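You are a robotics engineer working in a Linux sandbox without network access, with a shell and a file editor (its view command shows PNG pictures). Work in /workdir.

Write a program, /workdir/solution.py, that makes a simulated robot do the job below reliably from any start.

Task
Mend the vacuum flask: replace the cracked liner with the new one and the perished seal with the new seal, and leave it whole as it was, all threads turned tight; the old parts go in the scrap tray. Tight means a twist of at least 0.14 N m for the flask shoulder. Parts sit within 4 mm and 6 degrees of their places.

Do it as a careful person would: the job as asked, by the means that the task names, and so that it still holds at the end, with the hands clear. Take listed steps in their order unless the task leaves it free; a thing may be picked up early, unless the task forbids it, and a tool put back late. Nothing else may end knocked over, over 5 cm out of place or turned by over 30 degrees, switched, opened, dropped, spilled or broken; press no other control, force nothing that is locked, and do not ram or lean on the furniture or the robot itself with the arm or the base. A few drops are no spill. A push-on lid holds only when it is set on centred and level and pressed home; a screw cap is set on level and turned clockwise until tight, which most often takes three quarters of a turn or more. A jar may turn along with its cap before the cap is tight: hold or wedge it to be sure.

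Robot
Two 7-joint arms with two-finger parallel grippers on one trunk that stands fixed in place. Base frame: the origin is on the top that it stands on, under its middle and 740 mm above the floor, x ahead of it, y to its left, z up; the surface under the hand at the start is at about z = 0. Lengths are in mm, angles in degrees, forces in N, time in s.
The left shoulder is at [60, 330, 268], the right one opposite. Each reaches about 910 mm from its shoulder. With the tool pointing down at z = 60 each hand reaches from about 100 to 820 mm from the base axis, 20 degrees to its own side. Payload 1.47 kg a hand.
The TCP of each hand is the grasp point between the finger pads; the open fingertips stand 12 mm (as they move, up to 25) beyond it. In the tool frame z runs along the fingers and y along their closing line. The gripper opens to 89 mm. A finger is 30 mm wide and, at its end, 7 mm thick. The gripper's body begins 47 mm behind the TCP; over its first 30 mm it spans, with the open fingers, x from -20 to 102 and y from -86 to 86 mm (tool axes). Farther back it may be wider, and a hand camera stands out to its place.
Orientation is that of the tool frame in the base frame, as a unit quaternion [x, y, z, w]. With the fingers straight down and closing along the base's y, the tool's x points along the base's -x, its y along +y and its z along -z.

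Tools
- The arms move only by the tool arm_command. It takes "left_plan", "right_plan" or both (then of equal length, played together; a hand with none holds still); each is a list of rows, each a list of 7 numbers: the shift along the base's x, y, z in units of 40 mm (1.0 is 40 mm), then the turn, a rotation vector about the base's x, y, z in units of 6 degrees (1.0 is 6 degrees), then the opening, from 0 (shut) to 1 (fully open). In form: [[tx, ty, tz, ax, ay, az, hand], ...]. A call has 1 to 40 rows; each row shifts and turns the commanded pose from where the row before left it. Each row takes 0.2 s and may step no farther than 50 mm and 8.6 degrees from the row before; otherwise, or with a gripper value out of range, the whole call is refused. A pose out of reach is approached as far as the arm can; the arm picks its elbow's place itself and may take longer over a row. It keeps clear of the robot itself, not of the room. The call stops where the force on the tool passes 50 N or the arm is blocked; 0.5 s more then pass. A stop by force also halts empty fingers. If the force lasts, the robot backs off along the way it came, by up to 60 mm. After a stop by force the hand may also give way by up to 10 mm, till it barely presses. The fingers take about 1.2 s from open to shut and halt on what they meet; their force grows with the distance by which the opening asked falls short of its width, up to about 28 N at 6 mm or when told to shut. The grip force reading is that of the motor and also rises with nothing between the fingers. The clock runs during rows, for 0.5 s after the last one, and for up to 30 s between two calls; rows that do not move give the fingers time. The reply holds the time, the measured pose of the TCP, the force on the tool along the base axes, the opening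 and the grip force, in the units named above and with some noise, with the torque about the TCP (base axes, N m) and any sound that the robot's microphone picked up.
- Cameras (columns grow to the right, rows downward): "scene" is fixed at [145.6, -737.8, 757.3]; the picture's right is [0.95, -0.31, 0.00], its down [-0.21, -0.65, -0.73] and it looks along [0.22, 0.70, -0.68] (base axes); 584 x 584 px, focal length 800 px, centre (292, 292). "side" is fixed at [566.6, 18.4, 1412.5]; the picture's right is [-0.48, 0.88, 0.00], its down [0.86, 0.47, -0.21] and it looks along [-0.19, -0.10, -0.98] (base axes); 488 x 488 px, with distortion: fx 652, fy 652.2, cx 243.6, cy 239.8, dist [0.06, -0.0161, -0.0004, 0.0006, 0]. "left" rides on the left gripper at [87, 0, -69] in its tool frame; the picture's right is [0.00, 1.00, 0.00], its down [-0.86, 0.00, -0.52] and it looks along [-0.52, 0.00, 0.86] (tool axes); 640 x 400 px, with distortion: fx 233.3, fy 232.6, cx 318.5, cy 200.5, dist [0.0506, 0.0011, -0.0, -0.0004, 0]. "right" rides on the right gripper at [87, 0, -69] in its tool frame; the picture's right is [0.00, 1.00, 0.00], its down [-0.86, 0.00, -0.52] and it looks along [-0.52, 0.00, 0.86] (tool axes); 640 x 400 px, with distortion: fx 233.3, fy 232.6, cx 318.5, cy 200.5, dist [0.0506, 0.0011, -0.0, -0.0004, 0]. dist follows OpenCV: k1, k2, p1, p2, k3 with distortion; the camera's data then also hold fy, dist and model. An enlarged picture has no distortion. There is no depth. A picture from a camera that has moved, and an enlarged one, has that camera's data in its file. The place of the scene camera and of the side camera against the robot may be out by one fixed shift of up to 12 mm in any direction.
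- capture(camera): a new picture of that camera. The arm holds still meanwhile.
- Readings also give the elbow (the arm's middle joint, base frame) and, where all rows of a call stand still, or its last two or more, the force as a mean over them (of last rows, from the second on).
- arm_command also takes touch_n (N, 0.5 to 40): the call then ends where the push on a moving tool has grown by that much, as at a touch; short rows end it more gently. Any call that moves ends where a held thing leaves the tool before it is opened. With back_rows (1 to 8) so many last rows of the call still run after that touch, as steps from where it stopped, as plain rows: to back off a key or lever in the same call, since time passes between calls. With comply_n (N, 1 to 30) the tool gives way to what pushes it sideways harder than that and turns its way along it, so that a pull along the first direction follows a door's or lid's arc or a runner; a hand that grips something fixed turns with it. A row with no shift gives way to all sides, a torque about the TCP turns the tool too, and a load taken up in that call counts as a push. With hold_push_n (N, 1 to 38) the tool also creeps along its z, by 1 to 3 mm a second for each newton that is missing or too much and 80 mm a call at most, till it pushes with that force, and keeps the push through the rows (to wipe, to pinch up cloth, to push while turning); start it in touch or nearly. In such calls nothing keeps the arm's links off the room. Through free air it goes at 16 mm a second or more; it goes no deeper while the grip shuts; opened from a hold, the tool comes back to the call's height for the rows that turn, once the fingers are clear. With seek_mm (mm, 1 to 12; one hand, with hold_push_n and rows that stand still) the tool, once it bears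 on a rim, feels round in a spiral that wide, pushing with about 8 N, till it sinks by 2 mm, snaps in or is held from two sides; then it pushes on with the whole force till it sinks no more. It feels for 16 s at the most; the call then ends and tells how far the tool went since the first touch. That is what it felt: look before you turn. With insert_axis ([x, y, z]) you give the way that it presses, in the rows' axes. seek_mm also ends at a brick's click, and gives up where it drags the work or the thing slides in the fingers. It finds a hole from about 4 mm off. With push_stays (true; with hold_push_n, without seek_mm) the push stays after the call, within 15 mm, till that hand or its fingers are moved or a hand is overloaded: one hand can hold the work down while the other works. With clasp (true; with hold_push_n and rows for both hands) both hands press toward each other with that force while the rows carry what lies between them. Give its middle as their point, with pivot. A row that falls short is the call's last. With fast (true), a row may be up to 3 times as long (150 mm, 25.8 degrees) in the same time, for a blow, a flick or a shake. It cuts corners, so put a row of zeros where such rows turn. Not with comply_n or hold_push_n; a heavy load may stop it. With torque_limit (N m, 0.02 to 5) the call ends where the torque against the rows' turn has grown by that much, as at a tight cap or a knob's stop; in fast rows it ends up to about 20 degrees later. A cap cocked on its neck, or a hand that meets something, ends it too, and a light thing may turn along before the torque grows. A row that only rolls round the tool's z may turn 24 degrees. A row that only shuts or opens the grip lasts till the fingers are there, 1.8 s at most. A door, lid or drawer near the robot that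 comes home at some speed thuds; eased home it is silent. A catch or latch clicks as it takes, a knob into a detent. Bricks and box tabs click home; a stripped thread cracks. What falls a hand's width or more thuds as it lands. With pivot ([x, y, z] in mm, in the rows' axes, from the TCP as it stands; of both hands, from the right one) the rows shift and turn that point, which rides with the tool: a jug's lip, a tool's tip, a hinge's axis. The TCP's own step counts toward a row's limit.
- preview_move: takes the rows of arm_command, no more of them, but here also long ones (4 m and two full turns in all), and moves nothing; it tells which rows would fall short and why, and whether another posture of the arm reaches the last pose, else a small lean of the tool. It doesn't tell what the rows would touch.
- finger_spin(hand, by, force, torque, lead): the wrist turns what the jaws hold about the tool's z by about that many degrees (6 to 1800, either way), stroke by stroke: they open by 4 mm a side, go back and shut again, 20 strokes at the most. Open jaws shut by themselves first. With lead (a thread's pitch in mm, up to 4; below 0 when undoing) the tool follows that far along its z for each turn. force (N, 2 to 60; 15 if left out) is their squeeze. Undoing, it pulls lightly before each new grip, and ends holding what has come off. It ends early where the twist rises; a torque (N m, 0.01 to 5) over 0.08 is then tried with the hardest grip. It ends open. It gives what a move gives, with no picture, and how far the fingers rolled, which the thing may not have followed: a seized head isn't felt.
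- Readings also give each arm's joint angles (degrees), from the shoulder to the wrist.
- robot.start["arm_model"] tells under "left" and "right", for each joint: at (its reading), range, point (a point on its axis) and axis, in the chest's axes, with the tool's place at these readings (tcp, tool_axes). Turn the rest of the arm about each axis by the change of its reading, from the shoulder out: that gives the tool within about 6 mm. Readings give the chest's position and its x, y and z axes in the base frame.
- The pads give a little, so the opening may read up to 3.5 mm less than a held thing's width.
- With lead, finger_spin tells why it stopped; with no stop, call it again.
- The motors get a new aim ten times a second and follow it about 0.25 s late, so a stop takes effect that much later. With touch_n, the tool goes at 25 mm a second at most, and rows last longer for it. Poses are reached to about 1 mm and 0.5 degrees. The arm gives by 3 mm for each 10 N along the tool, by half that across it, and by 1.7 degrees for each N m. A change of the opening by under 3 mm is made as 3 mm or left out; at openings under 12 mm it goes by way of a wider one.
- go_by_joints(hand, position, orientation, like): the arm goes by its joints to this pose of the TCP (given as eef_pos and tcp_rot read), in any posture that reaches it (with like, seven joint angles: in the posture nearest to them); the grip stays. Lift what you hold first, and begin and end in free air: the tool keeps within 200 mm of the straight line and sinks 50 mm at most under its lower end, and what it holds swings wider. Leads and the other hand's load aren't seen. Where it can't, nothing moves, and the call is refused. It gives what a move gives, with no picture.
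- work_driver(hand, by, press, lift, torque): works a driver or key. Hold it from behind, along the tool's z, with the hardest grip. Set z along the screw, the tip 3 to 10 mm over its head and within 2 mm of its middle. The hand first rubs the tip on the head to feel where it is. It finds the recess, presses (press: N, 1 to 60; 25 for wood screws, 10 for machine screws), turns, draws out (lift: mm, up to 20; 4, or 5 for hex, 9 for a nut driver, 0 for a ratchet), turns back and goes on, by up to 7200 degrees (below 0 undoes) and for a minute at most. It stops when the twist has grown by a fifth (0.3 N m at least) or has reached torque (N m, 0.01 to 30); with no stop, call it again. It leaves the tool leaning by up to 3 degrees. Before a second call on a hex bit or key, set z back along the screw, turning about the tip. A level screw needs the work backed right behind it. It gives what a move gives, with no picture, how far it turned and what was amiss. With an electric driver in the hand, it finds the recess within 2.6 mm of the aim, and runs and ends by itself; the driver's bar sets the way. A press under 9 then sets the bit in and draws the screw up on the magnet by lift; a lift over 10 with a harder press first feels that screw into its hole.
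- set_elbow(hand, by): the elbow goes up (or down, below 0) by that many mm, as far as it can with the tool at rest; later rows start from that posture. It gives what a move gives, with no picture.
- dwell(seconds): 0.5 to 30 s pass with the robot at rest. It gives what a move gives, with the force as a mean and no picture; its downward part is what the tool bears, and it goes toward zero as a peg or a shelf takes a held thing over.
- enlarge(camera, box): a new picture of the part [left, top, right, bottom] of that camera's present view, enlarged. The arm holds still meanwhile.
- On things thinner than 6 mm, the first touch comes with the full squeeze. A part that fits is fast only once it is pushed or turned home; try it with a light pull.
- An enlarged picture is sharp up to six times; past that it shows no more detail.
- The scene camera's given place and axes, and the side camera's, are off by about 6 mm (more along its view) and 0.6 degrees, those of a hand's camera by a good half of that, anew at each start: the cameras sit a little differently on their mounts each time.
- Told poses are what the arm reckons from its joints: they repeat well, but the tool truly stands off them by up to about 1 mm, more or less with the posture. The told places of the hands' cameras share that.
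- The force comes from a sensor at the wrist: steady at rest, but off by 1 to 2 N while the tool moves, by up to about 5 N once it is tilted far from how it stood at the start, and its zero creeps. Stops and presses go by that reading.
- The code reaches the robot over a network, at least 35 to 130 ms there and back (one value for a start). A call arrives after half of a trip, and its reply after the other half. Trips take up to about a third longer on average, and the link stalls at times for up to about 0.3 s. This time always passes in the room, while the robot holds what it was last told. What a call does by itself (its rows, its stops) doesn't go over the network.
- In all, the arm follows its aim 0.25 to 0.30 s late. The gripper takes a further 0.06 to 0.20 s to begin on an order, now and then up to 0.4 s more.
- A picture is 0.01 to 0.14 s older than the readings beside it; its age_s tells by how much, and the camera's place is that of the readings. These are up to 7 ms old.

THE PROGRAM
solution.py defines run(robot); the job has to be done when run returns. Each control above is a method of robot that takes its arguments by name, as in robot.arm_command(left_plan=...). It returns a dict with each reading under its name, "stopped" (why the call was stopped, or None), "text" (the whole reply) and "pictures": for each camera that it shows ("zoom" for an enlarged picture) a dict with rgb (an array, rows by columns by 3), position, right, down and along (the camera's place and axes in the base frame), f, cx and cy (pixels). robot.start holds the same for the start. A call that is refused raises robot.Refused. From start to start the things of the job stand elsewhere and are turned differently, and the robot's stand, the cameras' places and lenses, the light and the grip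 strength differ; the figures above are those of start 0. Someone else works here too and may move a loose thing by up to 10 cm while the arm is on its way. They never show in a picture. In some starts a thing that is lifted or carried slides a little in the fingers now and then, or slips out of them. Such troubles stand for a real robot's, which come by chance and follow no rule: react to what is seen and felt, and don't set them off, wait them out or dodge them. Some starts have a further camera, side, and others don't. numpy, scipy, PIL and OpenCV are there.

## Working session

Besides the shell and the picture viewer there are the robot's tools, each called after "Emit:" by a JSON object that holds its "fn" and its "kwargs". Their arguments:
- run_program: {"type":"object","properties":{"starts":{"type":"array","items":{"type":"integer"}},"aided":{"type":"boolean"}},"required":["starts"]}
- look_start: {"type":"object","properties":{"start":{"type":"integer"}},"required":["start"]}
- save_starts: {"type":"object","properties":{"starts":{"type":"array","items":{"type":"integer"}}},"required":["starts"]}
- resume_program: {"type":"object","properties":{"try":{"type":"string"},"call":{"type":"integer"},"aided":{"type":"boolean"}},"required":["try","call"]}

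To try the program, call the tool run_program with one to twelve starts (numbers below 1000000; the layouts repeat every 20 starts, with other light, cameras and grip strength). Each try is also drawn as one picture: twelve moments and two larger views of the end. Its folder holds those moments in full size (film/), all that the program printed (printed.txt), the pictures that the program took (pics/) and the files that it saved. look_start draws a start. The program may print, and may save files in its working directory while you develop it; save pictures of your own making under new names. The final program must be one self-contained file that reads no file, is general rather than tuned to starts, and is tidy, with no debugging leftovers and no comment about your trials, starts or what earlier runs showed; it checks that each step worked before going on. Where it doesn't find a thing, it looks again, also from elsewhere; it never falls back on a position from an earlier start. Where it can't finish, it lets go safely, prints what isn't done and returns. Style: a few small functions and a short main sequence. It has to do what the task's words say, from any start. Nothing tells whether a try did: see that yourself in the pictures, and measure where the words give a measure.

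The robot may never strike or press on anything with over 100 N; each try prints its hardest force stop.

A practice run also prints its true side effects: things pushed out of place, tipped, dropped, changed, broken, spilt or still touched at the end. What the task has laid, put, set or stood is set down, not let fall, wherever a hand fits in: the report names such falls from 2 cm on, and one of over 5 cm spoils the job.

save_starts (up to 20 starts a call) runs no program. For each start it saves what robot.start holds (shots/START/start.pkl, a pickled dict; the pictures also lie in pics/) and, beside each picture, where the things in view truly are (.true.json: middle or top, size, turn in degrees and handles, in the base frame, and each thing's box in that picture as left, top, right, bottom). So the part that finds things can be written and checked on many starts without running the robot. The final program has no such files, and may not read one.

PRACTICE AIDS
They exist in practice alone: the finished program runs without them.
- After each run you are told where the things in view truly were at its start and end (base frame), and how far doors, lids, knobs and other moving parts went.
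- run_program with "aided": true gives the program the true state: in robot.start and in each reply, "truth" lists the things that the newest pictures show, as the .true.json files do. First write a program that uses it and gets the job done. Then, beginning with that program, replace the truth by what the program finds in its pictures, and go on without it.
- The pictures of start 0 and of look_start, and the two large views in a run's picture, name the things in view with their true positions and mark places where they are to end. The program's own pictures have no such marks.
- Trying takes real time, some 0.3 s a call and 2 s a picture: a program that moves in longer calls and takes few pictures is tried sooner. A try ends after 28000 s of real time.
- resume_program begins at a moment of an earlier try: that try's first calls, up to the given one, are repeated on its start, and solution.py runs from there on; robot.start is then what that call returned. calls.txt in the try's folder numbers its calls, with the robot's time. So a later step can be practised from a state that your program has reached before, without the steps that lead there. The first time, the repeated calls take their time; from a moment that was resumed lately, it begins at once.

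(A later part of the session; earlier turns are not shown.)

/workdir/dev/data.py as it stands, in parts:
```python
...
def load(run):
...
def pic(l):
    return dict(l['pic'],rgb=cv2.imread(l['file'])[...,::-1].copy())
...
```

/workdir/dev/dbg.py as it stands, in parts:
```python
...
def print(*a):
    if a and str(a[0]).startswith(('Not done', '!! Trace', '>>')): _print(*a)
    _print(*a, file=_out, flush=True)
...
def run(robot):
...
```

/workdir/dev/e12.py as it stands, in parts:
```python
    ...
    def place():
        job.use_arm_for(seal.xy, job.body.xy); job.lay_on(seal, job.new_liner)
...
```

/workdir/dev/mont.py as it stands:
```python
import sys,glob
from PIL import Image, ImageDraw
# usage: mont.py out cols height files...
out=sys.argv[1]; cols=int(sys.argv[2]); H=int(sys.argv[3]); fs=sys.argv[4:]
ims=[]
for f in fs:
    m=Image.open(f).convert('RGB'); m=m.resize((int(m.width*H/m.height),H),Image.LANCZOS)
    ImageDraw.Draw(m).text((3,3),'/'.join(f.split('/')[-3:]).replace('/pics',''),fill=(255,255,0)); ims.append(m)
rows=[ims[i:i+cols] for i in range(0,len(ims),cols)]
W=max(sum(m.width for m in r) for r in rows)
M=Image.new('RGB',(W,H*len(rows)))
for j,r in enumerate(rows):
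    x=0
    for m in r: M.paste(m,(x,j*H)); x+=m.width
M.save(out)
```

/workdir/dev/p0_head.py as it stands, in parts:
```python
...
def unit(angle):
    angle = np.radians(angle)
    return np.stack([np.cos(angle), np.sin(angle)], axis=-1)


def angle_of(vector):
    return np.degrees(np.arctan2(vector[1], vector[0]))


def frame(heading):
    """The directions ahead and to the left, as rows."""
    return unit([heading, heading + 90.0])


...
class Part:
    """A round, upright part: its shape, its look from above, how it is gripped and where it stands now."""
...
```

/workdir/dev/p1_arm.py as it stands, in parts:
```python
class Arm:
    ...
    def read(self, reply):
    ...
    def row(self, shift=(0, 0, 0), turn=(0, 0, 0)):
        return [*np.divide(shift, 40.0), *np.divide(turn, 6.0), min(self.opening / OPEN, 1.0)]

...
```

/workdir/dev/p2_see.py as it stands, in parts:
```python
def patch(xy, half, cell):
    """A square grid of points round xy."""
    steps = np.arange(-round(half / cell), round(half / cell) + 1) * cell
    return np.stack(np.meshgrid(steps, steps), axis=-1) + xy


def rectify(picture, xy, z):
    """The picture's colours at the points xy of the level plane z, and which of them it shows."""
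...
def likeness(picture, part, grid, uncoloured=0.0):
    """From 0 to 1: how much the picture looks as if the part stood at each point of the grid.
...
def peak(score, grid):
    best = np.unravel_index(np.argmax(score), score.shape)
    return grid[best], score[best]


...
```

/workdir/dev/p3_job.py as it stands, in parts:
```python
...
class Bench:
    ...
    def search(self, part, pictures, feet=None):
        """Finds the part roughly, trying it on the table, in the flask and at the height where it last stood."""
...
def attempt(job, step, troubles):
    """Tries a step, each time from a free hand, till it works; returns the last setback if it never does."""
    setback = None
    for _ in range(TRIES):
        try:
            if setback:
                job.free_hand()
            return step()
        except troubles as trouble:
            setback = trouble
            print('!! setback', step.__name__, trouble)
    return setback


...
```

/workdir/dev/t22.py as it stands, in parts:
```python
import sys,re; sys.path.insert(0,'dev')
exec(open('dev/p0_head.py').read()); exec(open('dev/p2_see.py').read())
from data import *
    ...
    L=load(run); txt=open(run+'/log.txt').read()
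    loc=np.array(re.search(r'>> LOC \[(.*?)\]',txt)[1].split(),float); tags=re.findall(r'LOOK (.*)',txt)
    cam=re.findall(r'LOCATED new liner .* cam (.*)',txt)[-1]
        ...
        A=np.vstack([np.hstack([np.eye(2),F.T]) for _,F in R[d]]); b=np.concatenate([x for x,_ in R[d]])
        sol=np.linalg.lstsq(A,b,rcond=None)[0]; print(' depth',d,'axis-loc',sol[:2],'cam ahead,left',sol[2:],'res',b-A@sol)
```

```bash
cd /workdir
for d in $(ls -d runs/052* | sort -t t -k3 -n); do echo "== $d"; grep -h "^##\|^!!" $d/log.txt | sed 's/\.0,/,/g; s/\.0\]/]/g; s/!! setback//; s/ g[0-9.]* F[-0-9.]*//; s/\[[0-9-]*, [0-9-]*, /[/g' | uniq -c | sed 's/^ *1 //; s/^ *//' | cut -c1-150 | head -19; done
```

```text
== runs/052_start0
scrap_the_seal the left hand was held up on its way (stopped in row 8 (left hand): the arm was blocked (forearm on something outside); the commanded p
7  scrap_the_seal the left hand was held up on its way (stopped in row 3 (left hand): the arm was blocked (forearm on something outside); the commande
== runs/052_start2
place the right hand was held up on its way (stopped in row 8 (right hand): the held thing left the tool; the commanded pose is now the measured one)
7  place the new seal has been moved
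== runs/052_start6
## C [-0. -0.] res [-0.1 -0.2] z221 w20.4 | [199] t10 | z218 w40.4 g1.7 F-1.3 | z216 w40.8 g2.9 F-0.2 => [195] t32
## level [False] [195] t32
## A [0. 0.] res [0.1 0.2] z221 w20.4 => [195] t29
## level [False] [195] t29
## B [0. 0.] res [ 0.2 -0.3] z221 w20.4 | [195] t12 | z198 w44.8 g0.0 F0.3 => [192] t0
## level [True] [192] t0
## B [0. 0.] res [ 0.9 -0.5] z221 w20.4 | [194] t7 | z200 w44.8 g0.0 F0.3 => [192] t0
## level [True] [192] t0
## A [0. 0.] res [-0.3 -0.2] z221 w20.4 => [196] t21
## level [False] [196] t23
## C [-0. -0.] res [-0.2  0.1] z222 w20.4 | [199] t3 | z219 w40.0 g0.8 F0.0 | z211 w43.2 g10.2 F0.2 => [192] t0
## level [True] [192] t0
## A [2.2 0. ] res [ 0.3 -0. ] z221 w20.4 => [195] t30
## level [False] [195] t30
## B [-0.  -2.2] res [-0.1 -0.3] z222 w20.4 | [194] t27 | z209 w44.8 g0.0 F0.4 => [194] t38
## level [False] [194] t38
== runs/052_start8
## C [-0. -0.] res [0.  0.4] z221 w20.4 | [199] t2 | z215 w40.8 g2.7 F-3.0 | z205 w42.4 g8.9 F-1.0 => [192] t0
## level [True] [192] t0
## A [-0.  0.] res [0. 0.] z222 w20.4 => [192] t0
## level [True] [192] t0
## B [-0.  0.] res [0.2 0.1] z222 w20.4 | [192] t0 | z198 w44.9 g0.1 F-0.3 => [192] t0
## level [True] [192] t0
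## C [0. 0.] res [ 0.1 -0.2] z221 w20.4 | [198] t4 | z215 w41.2 g3.8 F-0.1 | z214 w40.8 g4.9 F0.0 => [192] t0
## level [True] [192] t0
## A [0. 0.] res [0.5 0.2] z221 w20.4 => [192] t0
## level [True] [192] t0
## B [-0.  0.] res [ 1.  -0.3] z221 w20.4 | [192] t0 | z198 w44.9 g0.0 F0.4 => [192] t0
## level [True] [192] t0
## A [-2.2  0. ] res [-0.7  0. ] z222 w20.4 => [194] t43
## level [False] [194] t43
3  clear the new seal did not go into its place
## B [2.2 0. ] res [-0.2 -0.1] z222 w20.4 | [192] t0 | z199 w44.9 g0.1 F0.2 => [192] t0
## level [True] [192] t0
8  screw_the_shoulder_on the new seal has left its seat
== runs/052_start10
place the left hand was held up on its way (stopped in row 1 (left hand): the held thing left the tool; the commanded pose is now the measured one)
## B [-0. -0.] res [0.1 0.3] z222 w20.8 | [195] t18 | z212 w45.2 g0.1 F0.2 => [194] t34
## level [False] [194] t34
8  clear the new seal did not go into its place
== runs/052_start11
place the new seal is not in the hand
## B [-0.  0.] res [-0.  -0.1] z222 w21.1 | [195] t20 | z200 w45.9 g0.9 F0.4 => [192] t51
## level [False] [192] t51
8  clear the new seal did not go into its place
== runs/052_start12
scrap_the_seal the left hand was held up on its way (stopped in row 9 (left hand): the arm was blocked (forearm on something outside); the commanded p
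scrap_the_liner the left hand was held up on its way (stopped in row 8 (left hand): the arm was blocked (forearm on something outside); the commanded 
place the new seal has been moved
## C [0. 0.] res [-0.1  0.2] z222 w21.2 | [199] t1 | z221 w40.4 g0.9 F0.2 | z217 w40.0 g0.9 F-0.1 => [192] t0
## level [True] [192] t0
## A [0. 0.] res [-0.1 -0.3] z222 w20.4 => [195] t14
## level [False] [192] t0
## B [0. 0.] res [-0.2  0.3] z223 w20.4 | [195] t12 | z199 w45.2 g0.1 F-0.1 => [192] t0
## level [True] [192] t0
## B [0. 0.] res [0.1 0.4] z222 w20.4 | [196] t17 | z199 w45.2 g0.6 F-0.3 => [194] t29
## level [False] [194] t29
4  clear the new seal did not go into its place
## A [0. 0.] res [0.1 0.3] z222 w20.4 => [192] t0
## level [True] [192] t0
## C [-0. -0.] res [-0.  0.] z221 w20.8 | [198] t3 | z215 w41.6 g3.3 F-0.2 | z214 w42.4 g4.3 F-0.8 => [192] t0
## level [True] [192] t0
## A [-0.  -2.2] res [-0.3 -0.1] z221 w20.8 => [195] t31
## level [False] [195] t31
8  clear the new seal was not found
== runs/052_start14
scrap_the_seal the left hand was held up on its way (stopped in row 10 (left hand): the arm was blocked (forearm on something outside); the commanded 
scrap_the_seal the left hand was held up on its way (stopped in row 8 (left hand): the arm was blocked (forearm on something outside); the commanded p
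scrap_the_seal the left hand was held up on its way (stopped in row 2 (left hand): the arm was blocked (forearm on something outside); the commanded p
4  scrap_the_seal the left hand was held up on its way (stopped in row 3 (left hand): the arm was blocked (forearm on something outside); the commande
scrap_the_seal the left hand was held up on its way (stopped in row 2 (left hand): the arm was blocked (forearm on something outside); the commanded p
== runs/052_start15
scrap_the_liner the left hand was held up on its way (stopped in row 4 (left hand): the held thing left the tool; the commanded pose is now the measur
## C [0. 0.] res [-0.6  0.2] z222 w21.2 | [199] t1 | z214 w40.7 g1.2 F-0.3 | z209 w43.6 g8.3 F0.2 => [192] t0
## level [True] [192] t0
## B [0. 0.] res [-0.7 -0.2] z222 w20.5 | [195] t20 | z206 w44.6 g0.2 F0.0 => [192] t51
## level [False] [192] t51
8  clear the new seal did not go into its place
== runs/052_start16
## B [-0. -0.] res [-0.6  0.2] z221 w20.4 | [195] t12 | z199 w44.8 g0.0 F0.1 => [192] t0
## level [True] [192] t0
## C [-0.  0.] res [-0.3 -0.1] z221 w20.4 | [199] t2 | z208 w43.2 g7.5 F0.2 | z205 w43.2 g8.6 F0.3 => [192] t0
## level [True] [192] t0
## A [0. 0.] res [-0.5 -1.1] z221 w20.4 => [194] t32
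## level [False] [194] t32
## C [0. 0.] res [ 0.4 -0.3] z222 w20.4 | [198] t6 | z215 w43.6 g8.4 F0.0 | z214 w41.2 g3.4 F0.1 => [192] t0
## level [True] [192] t0
## A [-0.  0.] res [ 0.2 -0.2] z221 w20.4 => [195] t19
## level [False] [195] t18
## B [-0. -0.] res [ 0.1 -0. ] z221 w20.4 | [192] t0 | z199 w44.8 g0.1 F0.1 => [192] t0
## level [True] [192] t0
## A [2.2 0. ] res [ 0.8 -0.1] z222 w20.4 => [195] t14
## level [True] [192] t0
## B [0.  2.2] res [0.  0.3] z221 w20.4 | [194] t37 | z204 w44.8 g0.4 F0.7 => [191] t55
## level [False] [191] t55
5  clear the new seal did not go into its place
== runs/052_start17
## C [-0. -0.] res [0.  0.3] z222 w20.8 | [199] t2 | z220 w40.4 g0.5 F-0.5 | z219 w40.0 g0.9 F-0.7 => [192] t0
## level [True] [192] t0
## B [-0.  0.] res [ 0.2 -0.2] z222 w20.4 | [195] t16 | z211 w44.8 g0.1 F-0.3 => [194] t34
## level [False] [194] t34
## A [-0.  0.] res [-0.1  0.3] z222 w20.4 => [196] t18
## level [True] [192] t0
## C [-0. -0.] res [-0.1 -0.1] z222 w20.4 | [199] t1 | z212 w43.2 g9.4 F-0.3 | z210 w43.6 g10.5 F0.0 => [192] t0
## level [True] [192] t0
## A [0. 0.] res [ 0.2 -0.3] z222 w20.4 => [192] t0
## level [True] [192] t0
## B [0. 0.] res [-0.4  0.4] z222 w20.4 | [195] t16 | z209 w44.8 g0.5 F0.1 => [192] t45
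## level [False] [192] t45
8  clear the new seal did not go into its place
== runs/052_start19
scrap_the_seal the left hand was held up on its way (stopped in row 9 (left hand): the arm was blocked (forearm on something outside); the commanded p
scrap_the_liner the left hand was held up on its way (stopped in row 8 (left hand): the arm was blocked (forearm on something outside); the commanded 
8  fit_the_liner the new liner did not go into its place
```

```bash
cd /workdir
cat > dev/l.sh <<'E'
#!/bin/bash
# l.sh RUN PATTERN before after : compact log lines round the first match
grep -m1 -B$3 -A$4 "$2" runs/$1/log.txt | grep -v "PEAK\|SIGHT\|NOTE" | sed -E "s/ M=\[[^]]*\]//; s/\{'touch_n': ([0-9.]*)\}/t\1/; s/stopped in row [0-9]+ \([a-z]+ hand\): //; s/; the commanded.*//; s/F=\[[^,]*, [^,]*, ([^]]*)\]/F\1/; s/^ +//; s/, /,/g; s/^([0-9]+) +[0-9.]+ /\1 /" | cut -c1-${W:-135}
E
chmod +x dev/l.sh; dev/l.sh 052_start0 "blocked" 3 1; dev/l.sh 052_start19 "blocked" 2 0;  echo; dev/l.sh 052_start19 "!! setback fit_the_liner" 14 0; echo; dev/l.sh 052_start2 "left the tool" 12 40 | cut -c1-110
```

```text
104 l 3  p=[352.5,-128.4,230.4] h=-60 F-0.63 w=20.4 g=27.8 j=[-1,35,75,97,-35,76,21]
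105 l 7  p=[353.2,-127.8,246.4] h=-60 F-0.6 w=20.4 g=27.7 j=[-2,35,77,95,-35,78,21]
106 l 4  p=[352.4,-127.8,299.7] h=-60 F-0.4 w=20.4 g=27.9 j=[0,32,77,88,-32,85,18]
107 l 11  p=[404.0,52.0,301.0] h=-112 F-0.6 w=20.4 g=27.4 j=[-46,46,112,110,-42,90,-39] STOP the arm was blocked (forearm on something 
103 l 7  p=[375.8,-80.8,245.8] h=-50 F0.15 w=20.3 g=24.4 j=[-66,-21,110,102,21,72,-13]
104 l 4  p=[375.9,-80.6,300.4] h=-50 F0.3 w=20.3 g=24.4 j=[-66,-20,107,95,19,79,-11]
105 l 10  p=[347.5,164.5,301.1] h=-58 F0.2 w=20.3 g=24.8 j=[-83,50,134,130,-33,89,6] STOP the arm was blocked (forearm on something out

T new liner [422.0,-156.0,294.0] yaw 12.0 tilt 0 [202.0,387.0]
224 r 23  p=[333.2,-6.1,380.9] h=-60 F-1.5 w=34.8 g=24.7 j=[29,-10,19,102,3,88,107]
225 r enlarge locate:flask body
T new liner [333.0,-5.0,288.0] yaw -165.0 tilt 0 [196.0,381.0]
LOCATED flask body [376.99,-81.25] err [ 0.3 -0.4] cam [-2.1,-0.14,-0.09,-0.42]
226 r 11  p=[376.6,-82.1,329.0] h=20 F-1.6 w=34.8 g=25.5 j=[36,-15,2,116,0,79,18]
227 r 28 t2.5 p=[377.1,-81.6,199.3] h=20 F-1.3 w=34.8 g=25.4 j=[35,-11,3,134,0,57,18] STOP the force on the tool changed by as much as 
!! setback fit_the_liner the new liner did not go into its place

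LOCATED perished seal [200.32,70.0] err [ 1.3 -0. ] cam [0.52,-2.32,-0.0,0.0]
88 l 13  p=[200.8,70.5,299.3] h=-60 F-0.3 w=66.0 g=0.0 j=[14,-46,33,136,24,85,-24]
89 l 4  p=[200.1,70.4,228.0] h=-60 F-0.2 w=66.0 g=0.1 j=[16,-46,38,147,27,74,-24]
90 l capture straddle:perished seal
THERE perished seal 1.0 0.78
91 l 9 t3.0 p=[200.6,70.0,188.5] h=-60 F-0.2 w=66.0 g=0.1 j=[15,-44,42,152,30,67,-25]
92 l 3  p=[200.7,70.0,188.5] h=-60 F-0.25 w=43.2 g=2.1 j=[15,-44,42,152,30,67,-25]
93 l 3  p=[200.7,70.0,188.5] h=-60 F-0.24 w=43.2 g=2.0 j=[15,-44,42,152,30,67,-25]
94 l 6  p=[200.3,70.3,197.1] h=-60 F-0.15 w=42.3 g=0.9 j=[15,-45,41,151,30,69,-25]
PULL 42.0 197.1 42.3 0.9 0.1
95 l 3  p=[200.3,70.3,196.8] h=-60 F-0.31 w=44.4 g=4.0 j=[15,-45,41,151,30,69,-25]
96 l 3  p=[200.3,70.3,196.9] h=-60 F-0.29 w=44.0 g=3.4 j=[15,-45,41,151,30,69,-25]
97 l 6  p=[200.4,70.2,205.3] h=-60 F-0.4 w=42.3 g=1.2 j=[15,-45,40,150,29,70,-25] STOP the held thing left the
98 l 4  p=[200.4,70.1,205.2] h=-60 F-0.25 w=42.0 g=1.1 j=[15,-45,40,150,29,70,-25]
PULL 42.0 205.2 42.0 1.1 -0.0
99 l 3  p=[200.4,70.1,205.3] h=-60 F-0.25 w=42.3 g=0.1 j=[15,-45,40,150,29,70,-25]
100 l 6  p=[200.3,70.2,214.2] h=-60 F-0.46 w=42.3 g=0.3 j=[15,-46,39,149,28,72,-25]
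PULL 42.0 214.2 42.3 0.3 -0.3
101 l 3  p=[200.3,70.2,214.2] h=-60 F-0.2 w=38.8 g=0.0 j=[15,-46,39,149,28,72,-25]
102 l 6  p=[200.3,69.7,222.1] h=-60 F-0.37 w=38.8 g=1.1 j=[15,-46,38,148,28,73,-24]
PULL 38 222.1 38.8 1.1 -0.2
103 l 3  p=[200.7,69.5,223.3] h=-60 F1.31 w=21.2 g=23.6 j=[15,-46,38,148,28,73,-24]
104 l 6  p=[200.4,70.2,230.7] h=-60 F-0.36 w=21.2 g=23.8 j=[15,-46,38,146,27,75,-24]
PULL 0 230.7 21.2 23.8 -0.2
105 l 3  p=[200.4,70.2,230.7] h=-60 F-0.35 w=21.2 g=24.1 j=[15,-46,38,146,27,75,-24]
106 l 7  p=[200.7,69.8,246.1] h=-60 F-0.39 w=21.2 g=24.1 j=[15,-46,36,144,26,77,-24]
107 l 5  p=[199.8,70.8,300.4] h=-60 F-0.4 w=21.2 g=23.8 j=[15,-46,32,136,23,85,-23]
108 l 10  p=[335.1,249.8,300.1] h=-130 F-0.4 w=21.2 g=24.1 j=[24,-38,-5,138,-4,80,-110]
109 l 9  p=[334.5,250.0,75.3] h=-130 F-0.2 w=21.2 g=24.0 j=[24,-19,-9,165,-6,34,-110]
110 l 9 t2.5 p=[335.3,249.4,37.5] h=-130 F0.0 w=21.2 g=24.1 j=[25,-10,-10,166,-5,24,-110]
111 l 10 t1.5 p=[335.4,249.6,32.5] h=-130 F0.5 w=21.2 g=24.4 j=[25,-9,-10,166,-4,23,-110] STOP the force on th
112 l 3  p=[335.4,249.6,32.5] h=-130 F-0.02 w=60.4 g=0.1 j=[25,-9,-10,166,-4,23,-110]
113 l 3  p=[334.4,249.5,61.0] h=-130 F-0.3 w=60.4 g=0.1 j=[24,-16,-9,166,-5,30,-110]
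114 l 11  p=[334.4,249.3,300.1] h=-130 F-0.6 w=60.4 g=0.0 j=[25,-39,-6,138,-4,80,-109]
115 l 4  p=[375.5,325.1,299.6] h=-120 F-0.1 w=60.4 g=0.0 j=[19,-34,-14,134,-8,78,-111]
116 l enlarge confirm:perished seal
T perished seal [335.0,250.0,10.0] yaw 177.0 tilt 0 [4.0,16.0]
117 l 7  p=[303.5,181.4,430.1] h=-110 F-0.1 w=60.4 g=0.1 j=[23,-33,5,113,3,100,-82]
118 l capture look_round:perished seal
119 l 23  p=[346.0,293.6,430.3] h=70 F-0.1 w=60.4 g=0.1 j=[-30,-36,22,112,13,102,60]
120 l capture look_round:perished seal
TRAY (array([290.,255.]),0) 0.75 [283.0,250.0,4.0]
STEP scrap_the_liner
121 l 13  p=[340.0,200.4,430.1] h=-25 F-0.3 w=60.4 g=0.1 j=[-3,-31,18,110,9,100,-11]
122 l go_by_joints  p=[339.9,200.5,430.1] h=-25 F0.0 w=60.4 g=0.1 j=[-5,-31,19,110,10,100,-12]
123 l 12  p=[306.2,186.7,430.2] h=-110 F-0.4 w=60.4 g=0.0 j=[18,-34,7,113,4,100,-85]
124 l capture look_round:cracked liner
125 l 23  p=[347.7,298.8,430.0] h=70 F-0.4 w=60.4 g=0.0 j=[-36,-37,24,112,15,102,57]
126 l capture look_round:cracked liner
TRAY (array([290.,255.]),0) 0.75 [283.0,250.0,4.0]
127 l 10  p=[114.9,67.4,300.5] h=-0 F-0.2 w=60.4 g=0.2 j=[4,-69,40,137,38,103,31]
```

```bash
cd /workdir && export W=100; dev/l.sh 052_start2 "!! setback place" 6 0; grep -A60 -m1 "!! setback place" runs/052_start2/log.txt | grep "T new seal\|THERE\|LOCATED\|!!" | head -5;  echo; dev/l.sh 052_start10 "!! setback place" 5 0;  grep -A40 -m1 "!! setback place" runs/052_start10/log.txt | grep "T new seal" | head -1; echo; dev/l.sh 052_start11 "!! setback place" 6 0; grep -A40 -m1 "!! setback place" runs/052_start11/log.txt | grep "T new seal" | head -1; echo; dev/l.sh 052_start15 "!! setback" 5 0; grep -A40 -m1 "!! setback" runs/052_start15/log.txt | grep "T cracked" | head -1; echo; grep -A8 "STEP screw_the" runs/052_start8/log.txt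 | head -0; grep "CANT\|SIGHT new seal\|!!\|STEP" runs/052_start8/log.txt | tail -32 | head -12 | cut -c1-80
```

```text
224 r 3  p=[385.4,-465.0,25.4] h=22 F0.55 w=21.2 g=23.8 j=[72,-30,-101,149,-54,37,-7]
225 r 3  p=[385.4,-465.0,25.4] h=22 F0.65 w=21.2 g=24.1 j=[72,-30,-101,149,-54,37,-7]
226 r 7  p=[385.3,-465.0,39.7] h=22 F-0.18 w=21.2 g=23.8 j=[67,-30,-96,149,-51,40,-8]
227 r 12  p=[385.7,-464.5,300.0] h=22 F0.0 w=21.2 g=23.9 j=[44,-43,-48,127,-30,86,-15]
228 r 17  p=[333.3,-229.5,299.6] h=84 F0.2 w=0.0 g=18.1 j=[69,-47,-33,136,-24,86,-38] STOP the held 
!! setback place the right hand was held up on its way (the held thing left the tool
!! setback place the right hand was held up on its way (stopped in row 8 (right hand): the held thing left the tool; the commanded pose is now the measured one)
      T new seal [360.0, -108.0, 6.0] yaw -172.0 tilt 180 [0.0, 12.0]
   SIGHT new seal [361.66, -110.34] [0.0, 0.0]
   SIGHT new seal [361.68, -110.1] [0.0, 0.0]
   LOCATED new seal [361.67, -110.22] err [ 1.7 -2.2] cam [-4.1, 1.49, -0.25, -0.07]

199 l 3  p=[485.7,9.6,25.7] h=8 F2.72 w=20.8 g=28.1 j=[19,31,19,113,-15,38,55]
200 l 7  p=[485.1,9.9,39.7] h=8 F-0.27 w=20.8 g=27.9 j=[19,29,19,114,-14,40,55]
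201 l 12  p=[485.0,9.0,300.0] h=8 F-0.2 w=40.0 g=29.0 j=[17,11,23,92,-4,77,48]
202 l 8  p=[473.8,11.4,298.6] h=10 F0.0 w=0.0 g=22.8 j=[17,9,23,95,-4,77,50] STOP the held thing lef
!! setback place the left hand was held up on its way (the held thing left the tool
      T new seal [484.0, 9.0, 6.0] yaw -146.0 tilt 0 [0.0, 12.0]

192 r 3  p=[364.9,-459.4,25.8] h=-68 F-0.57 w=60.5 g=0.0 j=[-1,0,-22,158,1,22,44]
193 r 12  p=[364.8,-460.1,24.8] h=22 F-0.6 w=60.5 g=0.0 j=[-2,1,-20,157,1,22,-46]
194 r 3  p=[365.4,-460.4,26.3] h=22 F3.06 w=20.5 g=22.7 j=[-2,0,-21,157,1,22,-46]
195 r 3  p=[365.4,-460.4,26.3] h=22 F4.86 w=20.5 g=23.5 j=[-2,0,-21,157,1,22,-46]
196 r 7  p=[365.0,-460.1,40.1] h=22 F-0.59 w=0.0 g=18.8 j=[-3,-3,-21,157,-2,26,-44] STOP the held th
197 r 4  p=[365.0,-460.0,40.1] h=22 F-0.6 w=0.0 g=18.3 j=[-3,-3,-21,157,-2,26,-44]
!! setback place the new seal is not in the hand
      T new seal [365.0, -460.0, 6.0] yaw -113.0 tilt 0 [0.0, 12.0]

THERE cracked liner 1.0 0.86
129 l 9 t3.0 p=[262.5,-8.2,189.5] h=-60 F-0.2 w=57.2 g=0.1 j=[10,-17,46,136,15,57,-13]
130 l 3  p=[262.5,-8.1,189.6] h=-60 F-0.01 w=35.3 g=25.9 j=[10,-17,46,136,15,57,-13]
131 l 7  p=[262.4,-8.2,204.4] h=-60 F-2.35 w=35.3 g=25.7 j=[9,-19,47,134,16,60,-14]
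132 l 6  p=[261.8,-7.7,297.7] h=-60 F-0.6 w=0.0 g=12.3 j=[10,-23,41,122,16,76,-15] STOP the held thi
!! setback scrap_the_liner the left hand was held up on its way (the held thing left the tool
      T cracked liner [265.0, -7.0, 103.0] yaw -42.0 tilt 0 [10.0, 195.0]

   SIGHT new seal [392.54, 15.58] [0.57, -0.13]
!! setback screw_the_shoulder_on the new seal has left its seat
   SIGHT new seal [392.65, 15.8] [0.59, -0.13]
   SIGHT new seal [392.48, 15.48] [0.46, -0.0]
   CANT 0.46 -0.0
   SIGHT new seal [392.43, 15.84] [0.38, 0.03]
   SIGHT new seal [392.53, 15.5] [0.61, -0.14]
!! setback screw_the_shoulder_on the new seal has left its seat
   SIGHT new seal [392.39, 15.53] [0.6, -0.13]
   SIGHT new seal [392.46, 15.49] [0.47, -0.0]
   CANT 0.47 -0.0
   SIGHT new seal [392.64, 15.73] [0.4, 0.02]
```

```bash
cd /workdir
grep -h THERE runs/052_start2/log.txt | tail -3; python3 - <<'E'
import re,glob,sys,numpy as np
sys.path.insert(0,'dev'); from data import *
out=[]
for s in (6,8,10,11,12,15,16,17):
    L=open(f'runs/052_start{s}/log.txt').read().split('\n'); row=[]; h=None
    for i,l in enumerate(L):
        m=re.match(r'\s*(\d+) .* h=(\S+)',l)
        if m: h=float(m[2])
        if l.startswith('## ') and 'level' not in l and re.search(r'\[-?0\. +-?0\.\]',l):
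            c=next(x for x in L[i:] if 'CANT' in x).split()
            if float(c[1])>0.7: row.append(f"{l[3]}:{c[1]}@{round((float(c[2])-h+180)%360-180)}")
            else: row.append(l[3]+':ok')
    print(s,'h',h,row)
pics=[]
for s,k in ((6,0),(6,1),(8,0),(16,1),(17,0),(12,0)):
    T=open(f'runs/052_start{s}/log.txt').read().split('\n'); ns=[]
    for i,l in enumerate(T):
        if l.startswith('## C'):
            ns.append([int(x.split()[0]) for x in T[i-16:i] if 'enlarge' in x][0])
    pics.append(next(l['file'] for l in load(f'runs/052_start{s}') if l['n']==ns[k]))
import subprocess; subprocess.run(['python3','dev/mont.py','v/m.png','3','330']+pics)
E
```

```text
   THERE new seal 0.38 0.13
   THERE new seal 0.4 0.13
   THERE new seal 0.41 0.12
6 h 70.0 ['C:2.91@166', 'A:2.55@134', 'B:ok', 'B:ok', 'A:1.51@131', 'C:ok']
8 h 150.0 ['C:ok', 'A:ok', 'B:ok', 'C:ok', 'A:ok', 'B:ok']
10 h -0.0 ['B:3.17@71']
11 h -20.0 ['B:3.72@-106']
12 h -50.0 ['C:ok', 'A:1.15@-53', 'B:ok', 'B:2.64@-99', 'A:ok', 'C:ok']
15 h 20.0 ['C:ok', 'B:3.41@89']
16 h 50.0 ['B:ok', 'C:ok', 'A:2.51@-98', 'C:ok', 'A:1.2@-100', 'B:ok']
17 h -60.0 ['C:ok', 'B:3.05@96', 'A:1.02@84', 'C:ok', 'A:ok', 'B:3.54@87']
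```

View /workdir/v/m.png

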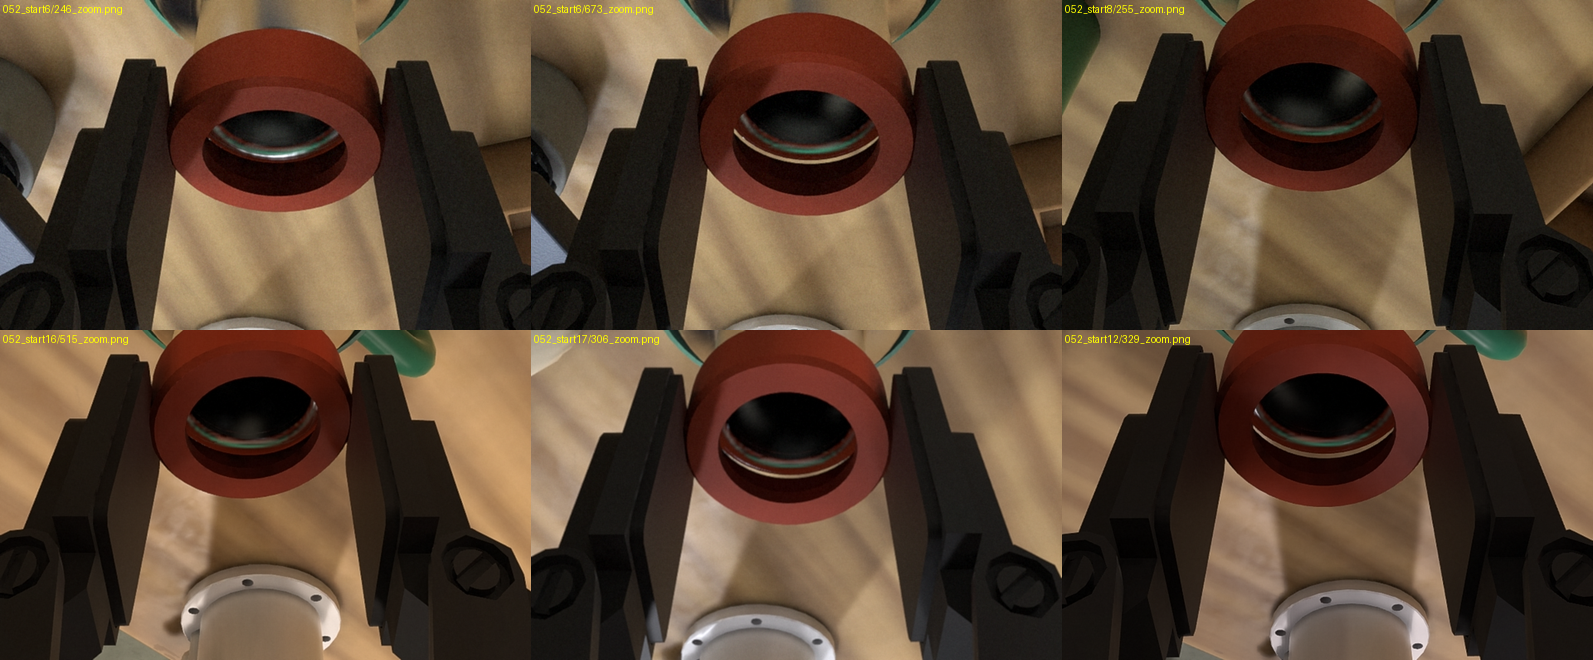

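```bash
cd /workdir && cat > dev/t23.py <<'E'
import sys,re; sys.path.insert(0,'dev')
exec(open('dev/p0_head.py').read()); exec(open('dev/p2_see.py').read())
from data import *
np.set_printoptions(precision=2,suppress=True)
def moved(before, after, xy, z):
    """How far the lip near xy has moved between two pictures."""
    spots = xy + np.linspace(12, 16.5, 30)[:, None] * unit(np.arange(0, 360, 3.0))[:, None]
    def lip(picture, shift):
        grey = np.log(rectify(picture, spots + shift, z)[0].sum(axis=-1) + 60)
        return ndimage.gaussian_filter1d(grey, 1.5, order=1, mode="nearest")
    first = lip(before, 0)
    return brute(lambda shift: -np.corrcoef(first.ravel(), lip(after, shift).ravel())[0, 1], [(-3, 3)] * 2, Ns=13,full_output=True)[:2]
liner=Part("new liner",185,39,(14,17.5),("grey",0,12),seat=10,foot=4)
for run in sys.argv[1:]:
    L=load(run)[-6:]; txt=open(run+'/log.txt').read()
    loc=np.array(re.search(r'>> LOC \[(.*?)\]',txt)[1].split(),float); est=[loc.copy(),loc.copy()]; out=''
    for k in (0,3):
        free,cl,after=L[k:k+3]; h=angle_of(Rotation.from_quat(cl['rot']).apply([1,0,0])); F=frame(h)
        for i,other in enumerate((free,after)):
            grid=patch(loc,40,0.5); xy,s=peak(likeness(pic(other),liner,grid,uncoloured=1),grid)
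            sh,c=moved(pic(other),pic(cl),xy,189); sh=-sh
            est[i]+=F[1]*((np.array(cl['pos'][:2])+sh-est[i])@F[1]); out+=f' {F@sh} c{-c:.2f}'
    print(run[-7:],out,'axis-loc',est[0]-loc,est[1]-loc)
E
python3 dev/t23.py runs/049_start1 runs/049_start4 runs/049_start7 runs/049_start13
```

```text
_start1  [0.1  0.32] c0.85 [0.09 0.31] c0.84 [ 0.22 -0.27] c0.84 [ 0.01 -0.73] c0.91 axis-loc [ 0.8 -0.7] [ 1.15 -1.01]
_start4  [0.17 0.42] c0.87 [0.16 0.38] c0.86 [ 0.47 -0.61] c0.94 [ 0.27 -0.97] c0.93 axis-loc [0.84 0.62] [1.15 0.44]
_start7  [0.1  0.36] c0.90 [0.12 0.3 ] c0.90 [ 0.12 -1.03] c0.94 [ 0.01 -1.04] c0.94 axis-loc [ 1.11 -0.51] [ 1.07 -0.56]
start13  [ 0.25 -0.6 ] c0.91 [ 0.2  -0.49] c0.93 [ 0.12 -0.11] c0.96 [ 0.16 -0.16] c0.96 axis-loc [-0.32 -0.82] [-0.23 -0.73]
```

```bash
cd /workdir
cat > dev/slides.py <<'E'
import re,sys,glob,numpy as np
exp={58:('cover',[47,218]),51:('shoulder',[75,204]),36:('liner',[179,183,189]),21:('seal',[25,29,220])}
for d in sys.argv[1:]:
    out=[]; n=0; held=False
    for l in open(d+'/log.txt'):
        m=re.match(r'\s*(\d+) +(\S+) \w (\S+) (.*?)p=\[.*?, .*?, (.*?)\] .* w=(\S+) g=(\S+)',l)
        if not m: continue
        z,w,g=float(m[5]),float(m[6]),float(m[7]); k=min(exp,key=lambda k:abs(k-w))
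        if 'touch_n' in m[4] and 'as much as' in l and g>15 and abs(k-w)<4:
            e=min((z-t for t in exp[k][1]),key=abs); n+=1
            if e>2.6: out.append(f'{exp[k][0]}+{e:.0f}@{m[1]}')
        if 'left the tool' in l and w<5: out.append(f'LOST@{m[1]}z{z:.0f}')
    if out: print(d[5:],n,' '.join(out[:9]))
E
python3 dev/slides.py $(ls -d runs/03[3-9]* runs/04[0-8]* runs/052* | while read d; do [ -f $d/log.txt ] && echo $d; done) 2>&1 | cut -c1-170; grep -l "left the tool.*" runs/03[0-2]*/printed.txt | head
```

```text
033_start0 3 seal+4@99
033_start11 8 shoulder+20@215
033_start2 3 LOST@94z226 seal+3@141
033_start3 3 seal+3@103
033_start5 3 LOST@105z236
033_start7 6 seal+3@106
033_start9 9 seal+3@108
038_start7 0 LOST@330z223
041_start2 2 seal+4@32 seal+3@78
048_start0 17 seal+3@104 shoulder+21@299
048_start1 6 seal+3@107
048_start10 5 seal+6@106
048_start13 9 seal+3@108 shoulder+3@332
048_start2 10 seal+3@108 shoulder+21@269 shoulder+22@365
048_start3 11 seal+3@105 shoulder+22@341 shoulder+17@449
048_start4 7 seal+5@106
048_start5 12 seal+4@118 liner+5@178 shoulder+23@367 shoulder+6@464
048_start7 7 seal+4@124 shoulder+21@245
048_start9 7 seal+4@109
052_start10 16 seal+3@108 LOST@202z299 seal+15@305 seal+14@311 seal+14@317 seal+14@323 seal+14@329 seal+13@335 seal+13@341
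052_start11 16 seal+3@107 LOST@196z40 seal+12@278 seal+13@283 seal+12@288 seal+12@293 seal+12@298 seal+12@303 seal+12@308
052_start12 29 seal+11@608 seal+10@613 seal+9@618
052_start15 18 seal+4@106 LOST@132z298 seal+8@363 seal+8@368 seal+8@373 seal+8@378 seal+7@383 seal+7@388 seal+7@393
052_start16 38 seal+3@107 seal+10@884 seal+9@889 seal+9@894 seal+8@899 seal+7@904 seal+6@909
052_start17 30 seal+5@158 seal+13@732 seal+11@737 seal+11@742 seal+10@747 seal+10@752 seal+9@757 seal+9@762 seal+9@767
052_start19 14 liner+3@173 liner+10@227 liner+8@233 liner+8@239 liner+8@245 liner+7@251 liner+7@256 liner+7@261 liner+6@266
052_start2 7 seal+4@111 LOST@228z300
052_start6 33 seal+3@106 seal+3@248 seal+4@814 shoulder+20@898
052_start8 42 seal+3@107 liner+30@592 seal+6@788 seal+6@793 seal+6@798 seal+6@803
runs/030_start0/printed.txt
runs/030_start2/printed.txt
runs/030_start4/printed.txt
runs/030_start6/printed.txt
runs/030_start8/printed.txt
runs/030_start9/printed.txt
```

```bash
cd /workdir
for s in 12 17 16 6; do echo == $s; awk '/^## level \[False\]/{buf=""; on=1} /^STEP/{if(on&&buf!="")last=buf; on=0} on&&/PULL|T new seal|!!/{buf=buf "\n" $0} END{print (on?buf:last)}' runs/052_start$s/log.txt | sed 's/^ *//; s/yaw [-0-9.]* //; s/\.0//g; s/T new seal //; s/!! setback clear the new seal//' | cut -c1-50 | head -16 | tr '\n' '|'; echo; done; grep -h -B1 THERE runs/052_start{10,2}/log.txt | grep "new seal" | grep THERE | head -3
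```

```text
== 12
|SIGH[365.61, -58.54] [2.11, -1.6]|SIGH[365.84, -58.39] [1.92, -1.68]|PULL 42 197.6 43.2 3.5 -0.4|PULL 42 206 44 4.4 -0.3|PULL 42 214.6 44 4 -0.4|PULL 42 222.3 42 0.2 -0.2|PULL 0 230.5 0 17 -0.4|[291, -340, 21] tilt 90 [-6, 48]| was not found| was not found| was not found| was not found| was not found| was not found| was not found|
== 17
|SIGH[292.6, 32.68] [-2.94, 1.98]|SIGH[292.8, 32.96] [-3.35, 1.86]|PULL 42 197 42.8 2.3 -0.3|PULL 42 205.3 42.8 2.5 -0.2|PULL 42 214 42.8 1.9 -0.3|PULL 42 222.5 42.8 2.1 -0.3|PULL 0 231.2 20.4 28 -0.5| did not go into its place| did not go into its place| did not go into its place| did not go into its place| did not go into its place| did not go into its place| did not go into its place| did not go into its place|
== 16
|SIGH[305.19, -26.18] [-2.64, 2.37]|SIGH[305.17, -26.1] [-2.86, 2]|PULL 42 197.4 44.4 5.2 -0.1|PULL 42 205.8 42 0.3 -0.2|PULL 42 214.3 42 0.6 -0.2|PULL 42 222.7 42 0.6 -0.1|PULL 0 231.2 20.8 27.6 -0.2| did not go into its place| did not go into its place| did not go into its place| did not go into its place| did not go into its place|
== 6
|SIGH[243.39, 115.75] [3.11, -1.11]|SIGH[243.3, 115.91] [3.1, -15]|PULL 42 197.4 42.4 1.4 0|PULL 42 205.8 42 1.2 -0.2|PULL 42 214.4 42 0.5 -0.2|PULL 42 222.1 42 1 -0.3|PULL 0 230.9 20.4 26.2 -0.1|
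   THERE new seal 1.0 0.83
   THERE new seal 1.0 0.79
   THERE new seal 1.0 0.66
```

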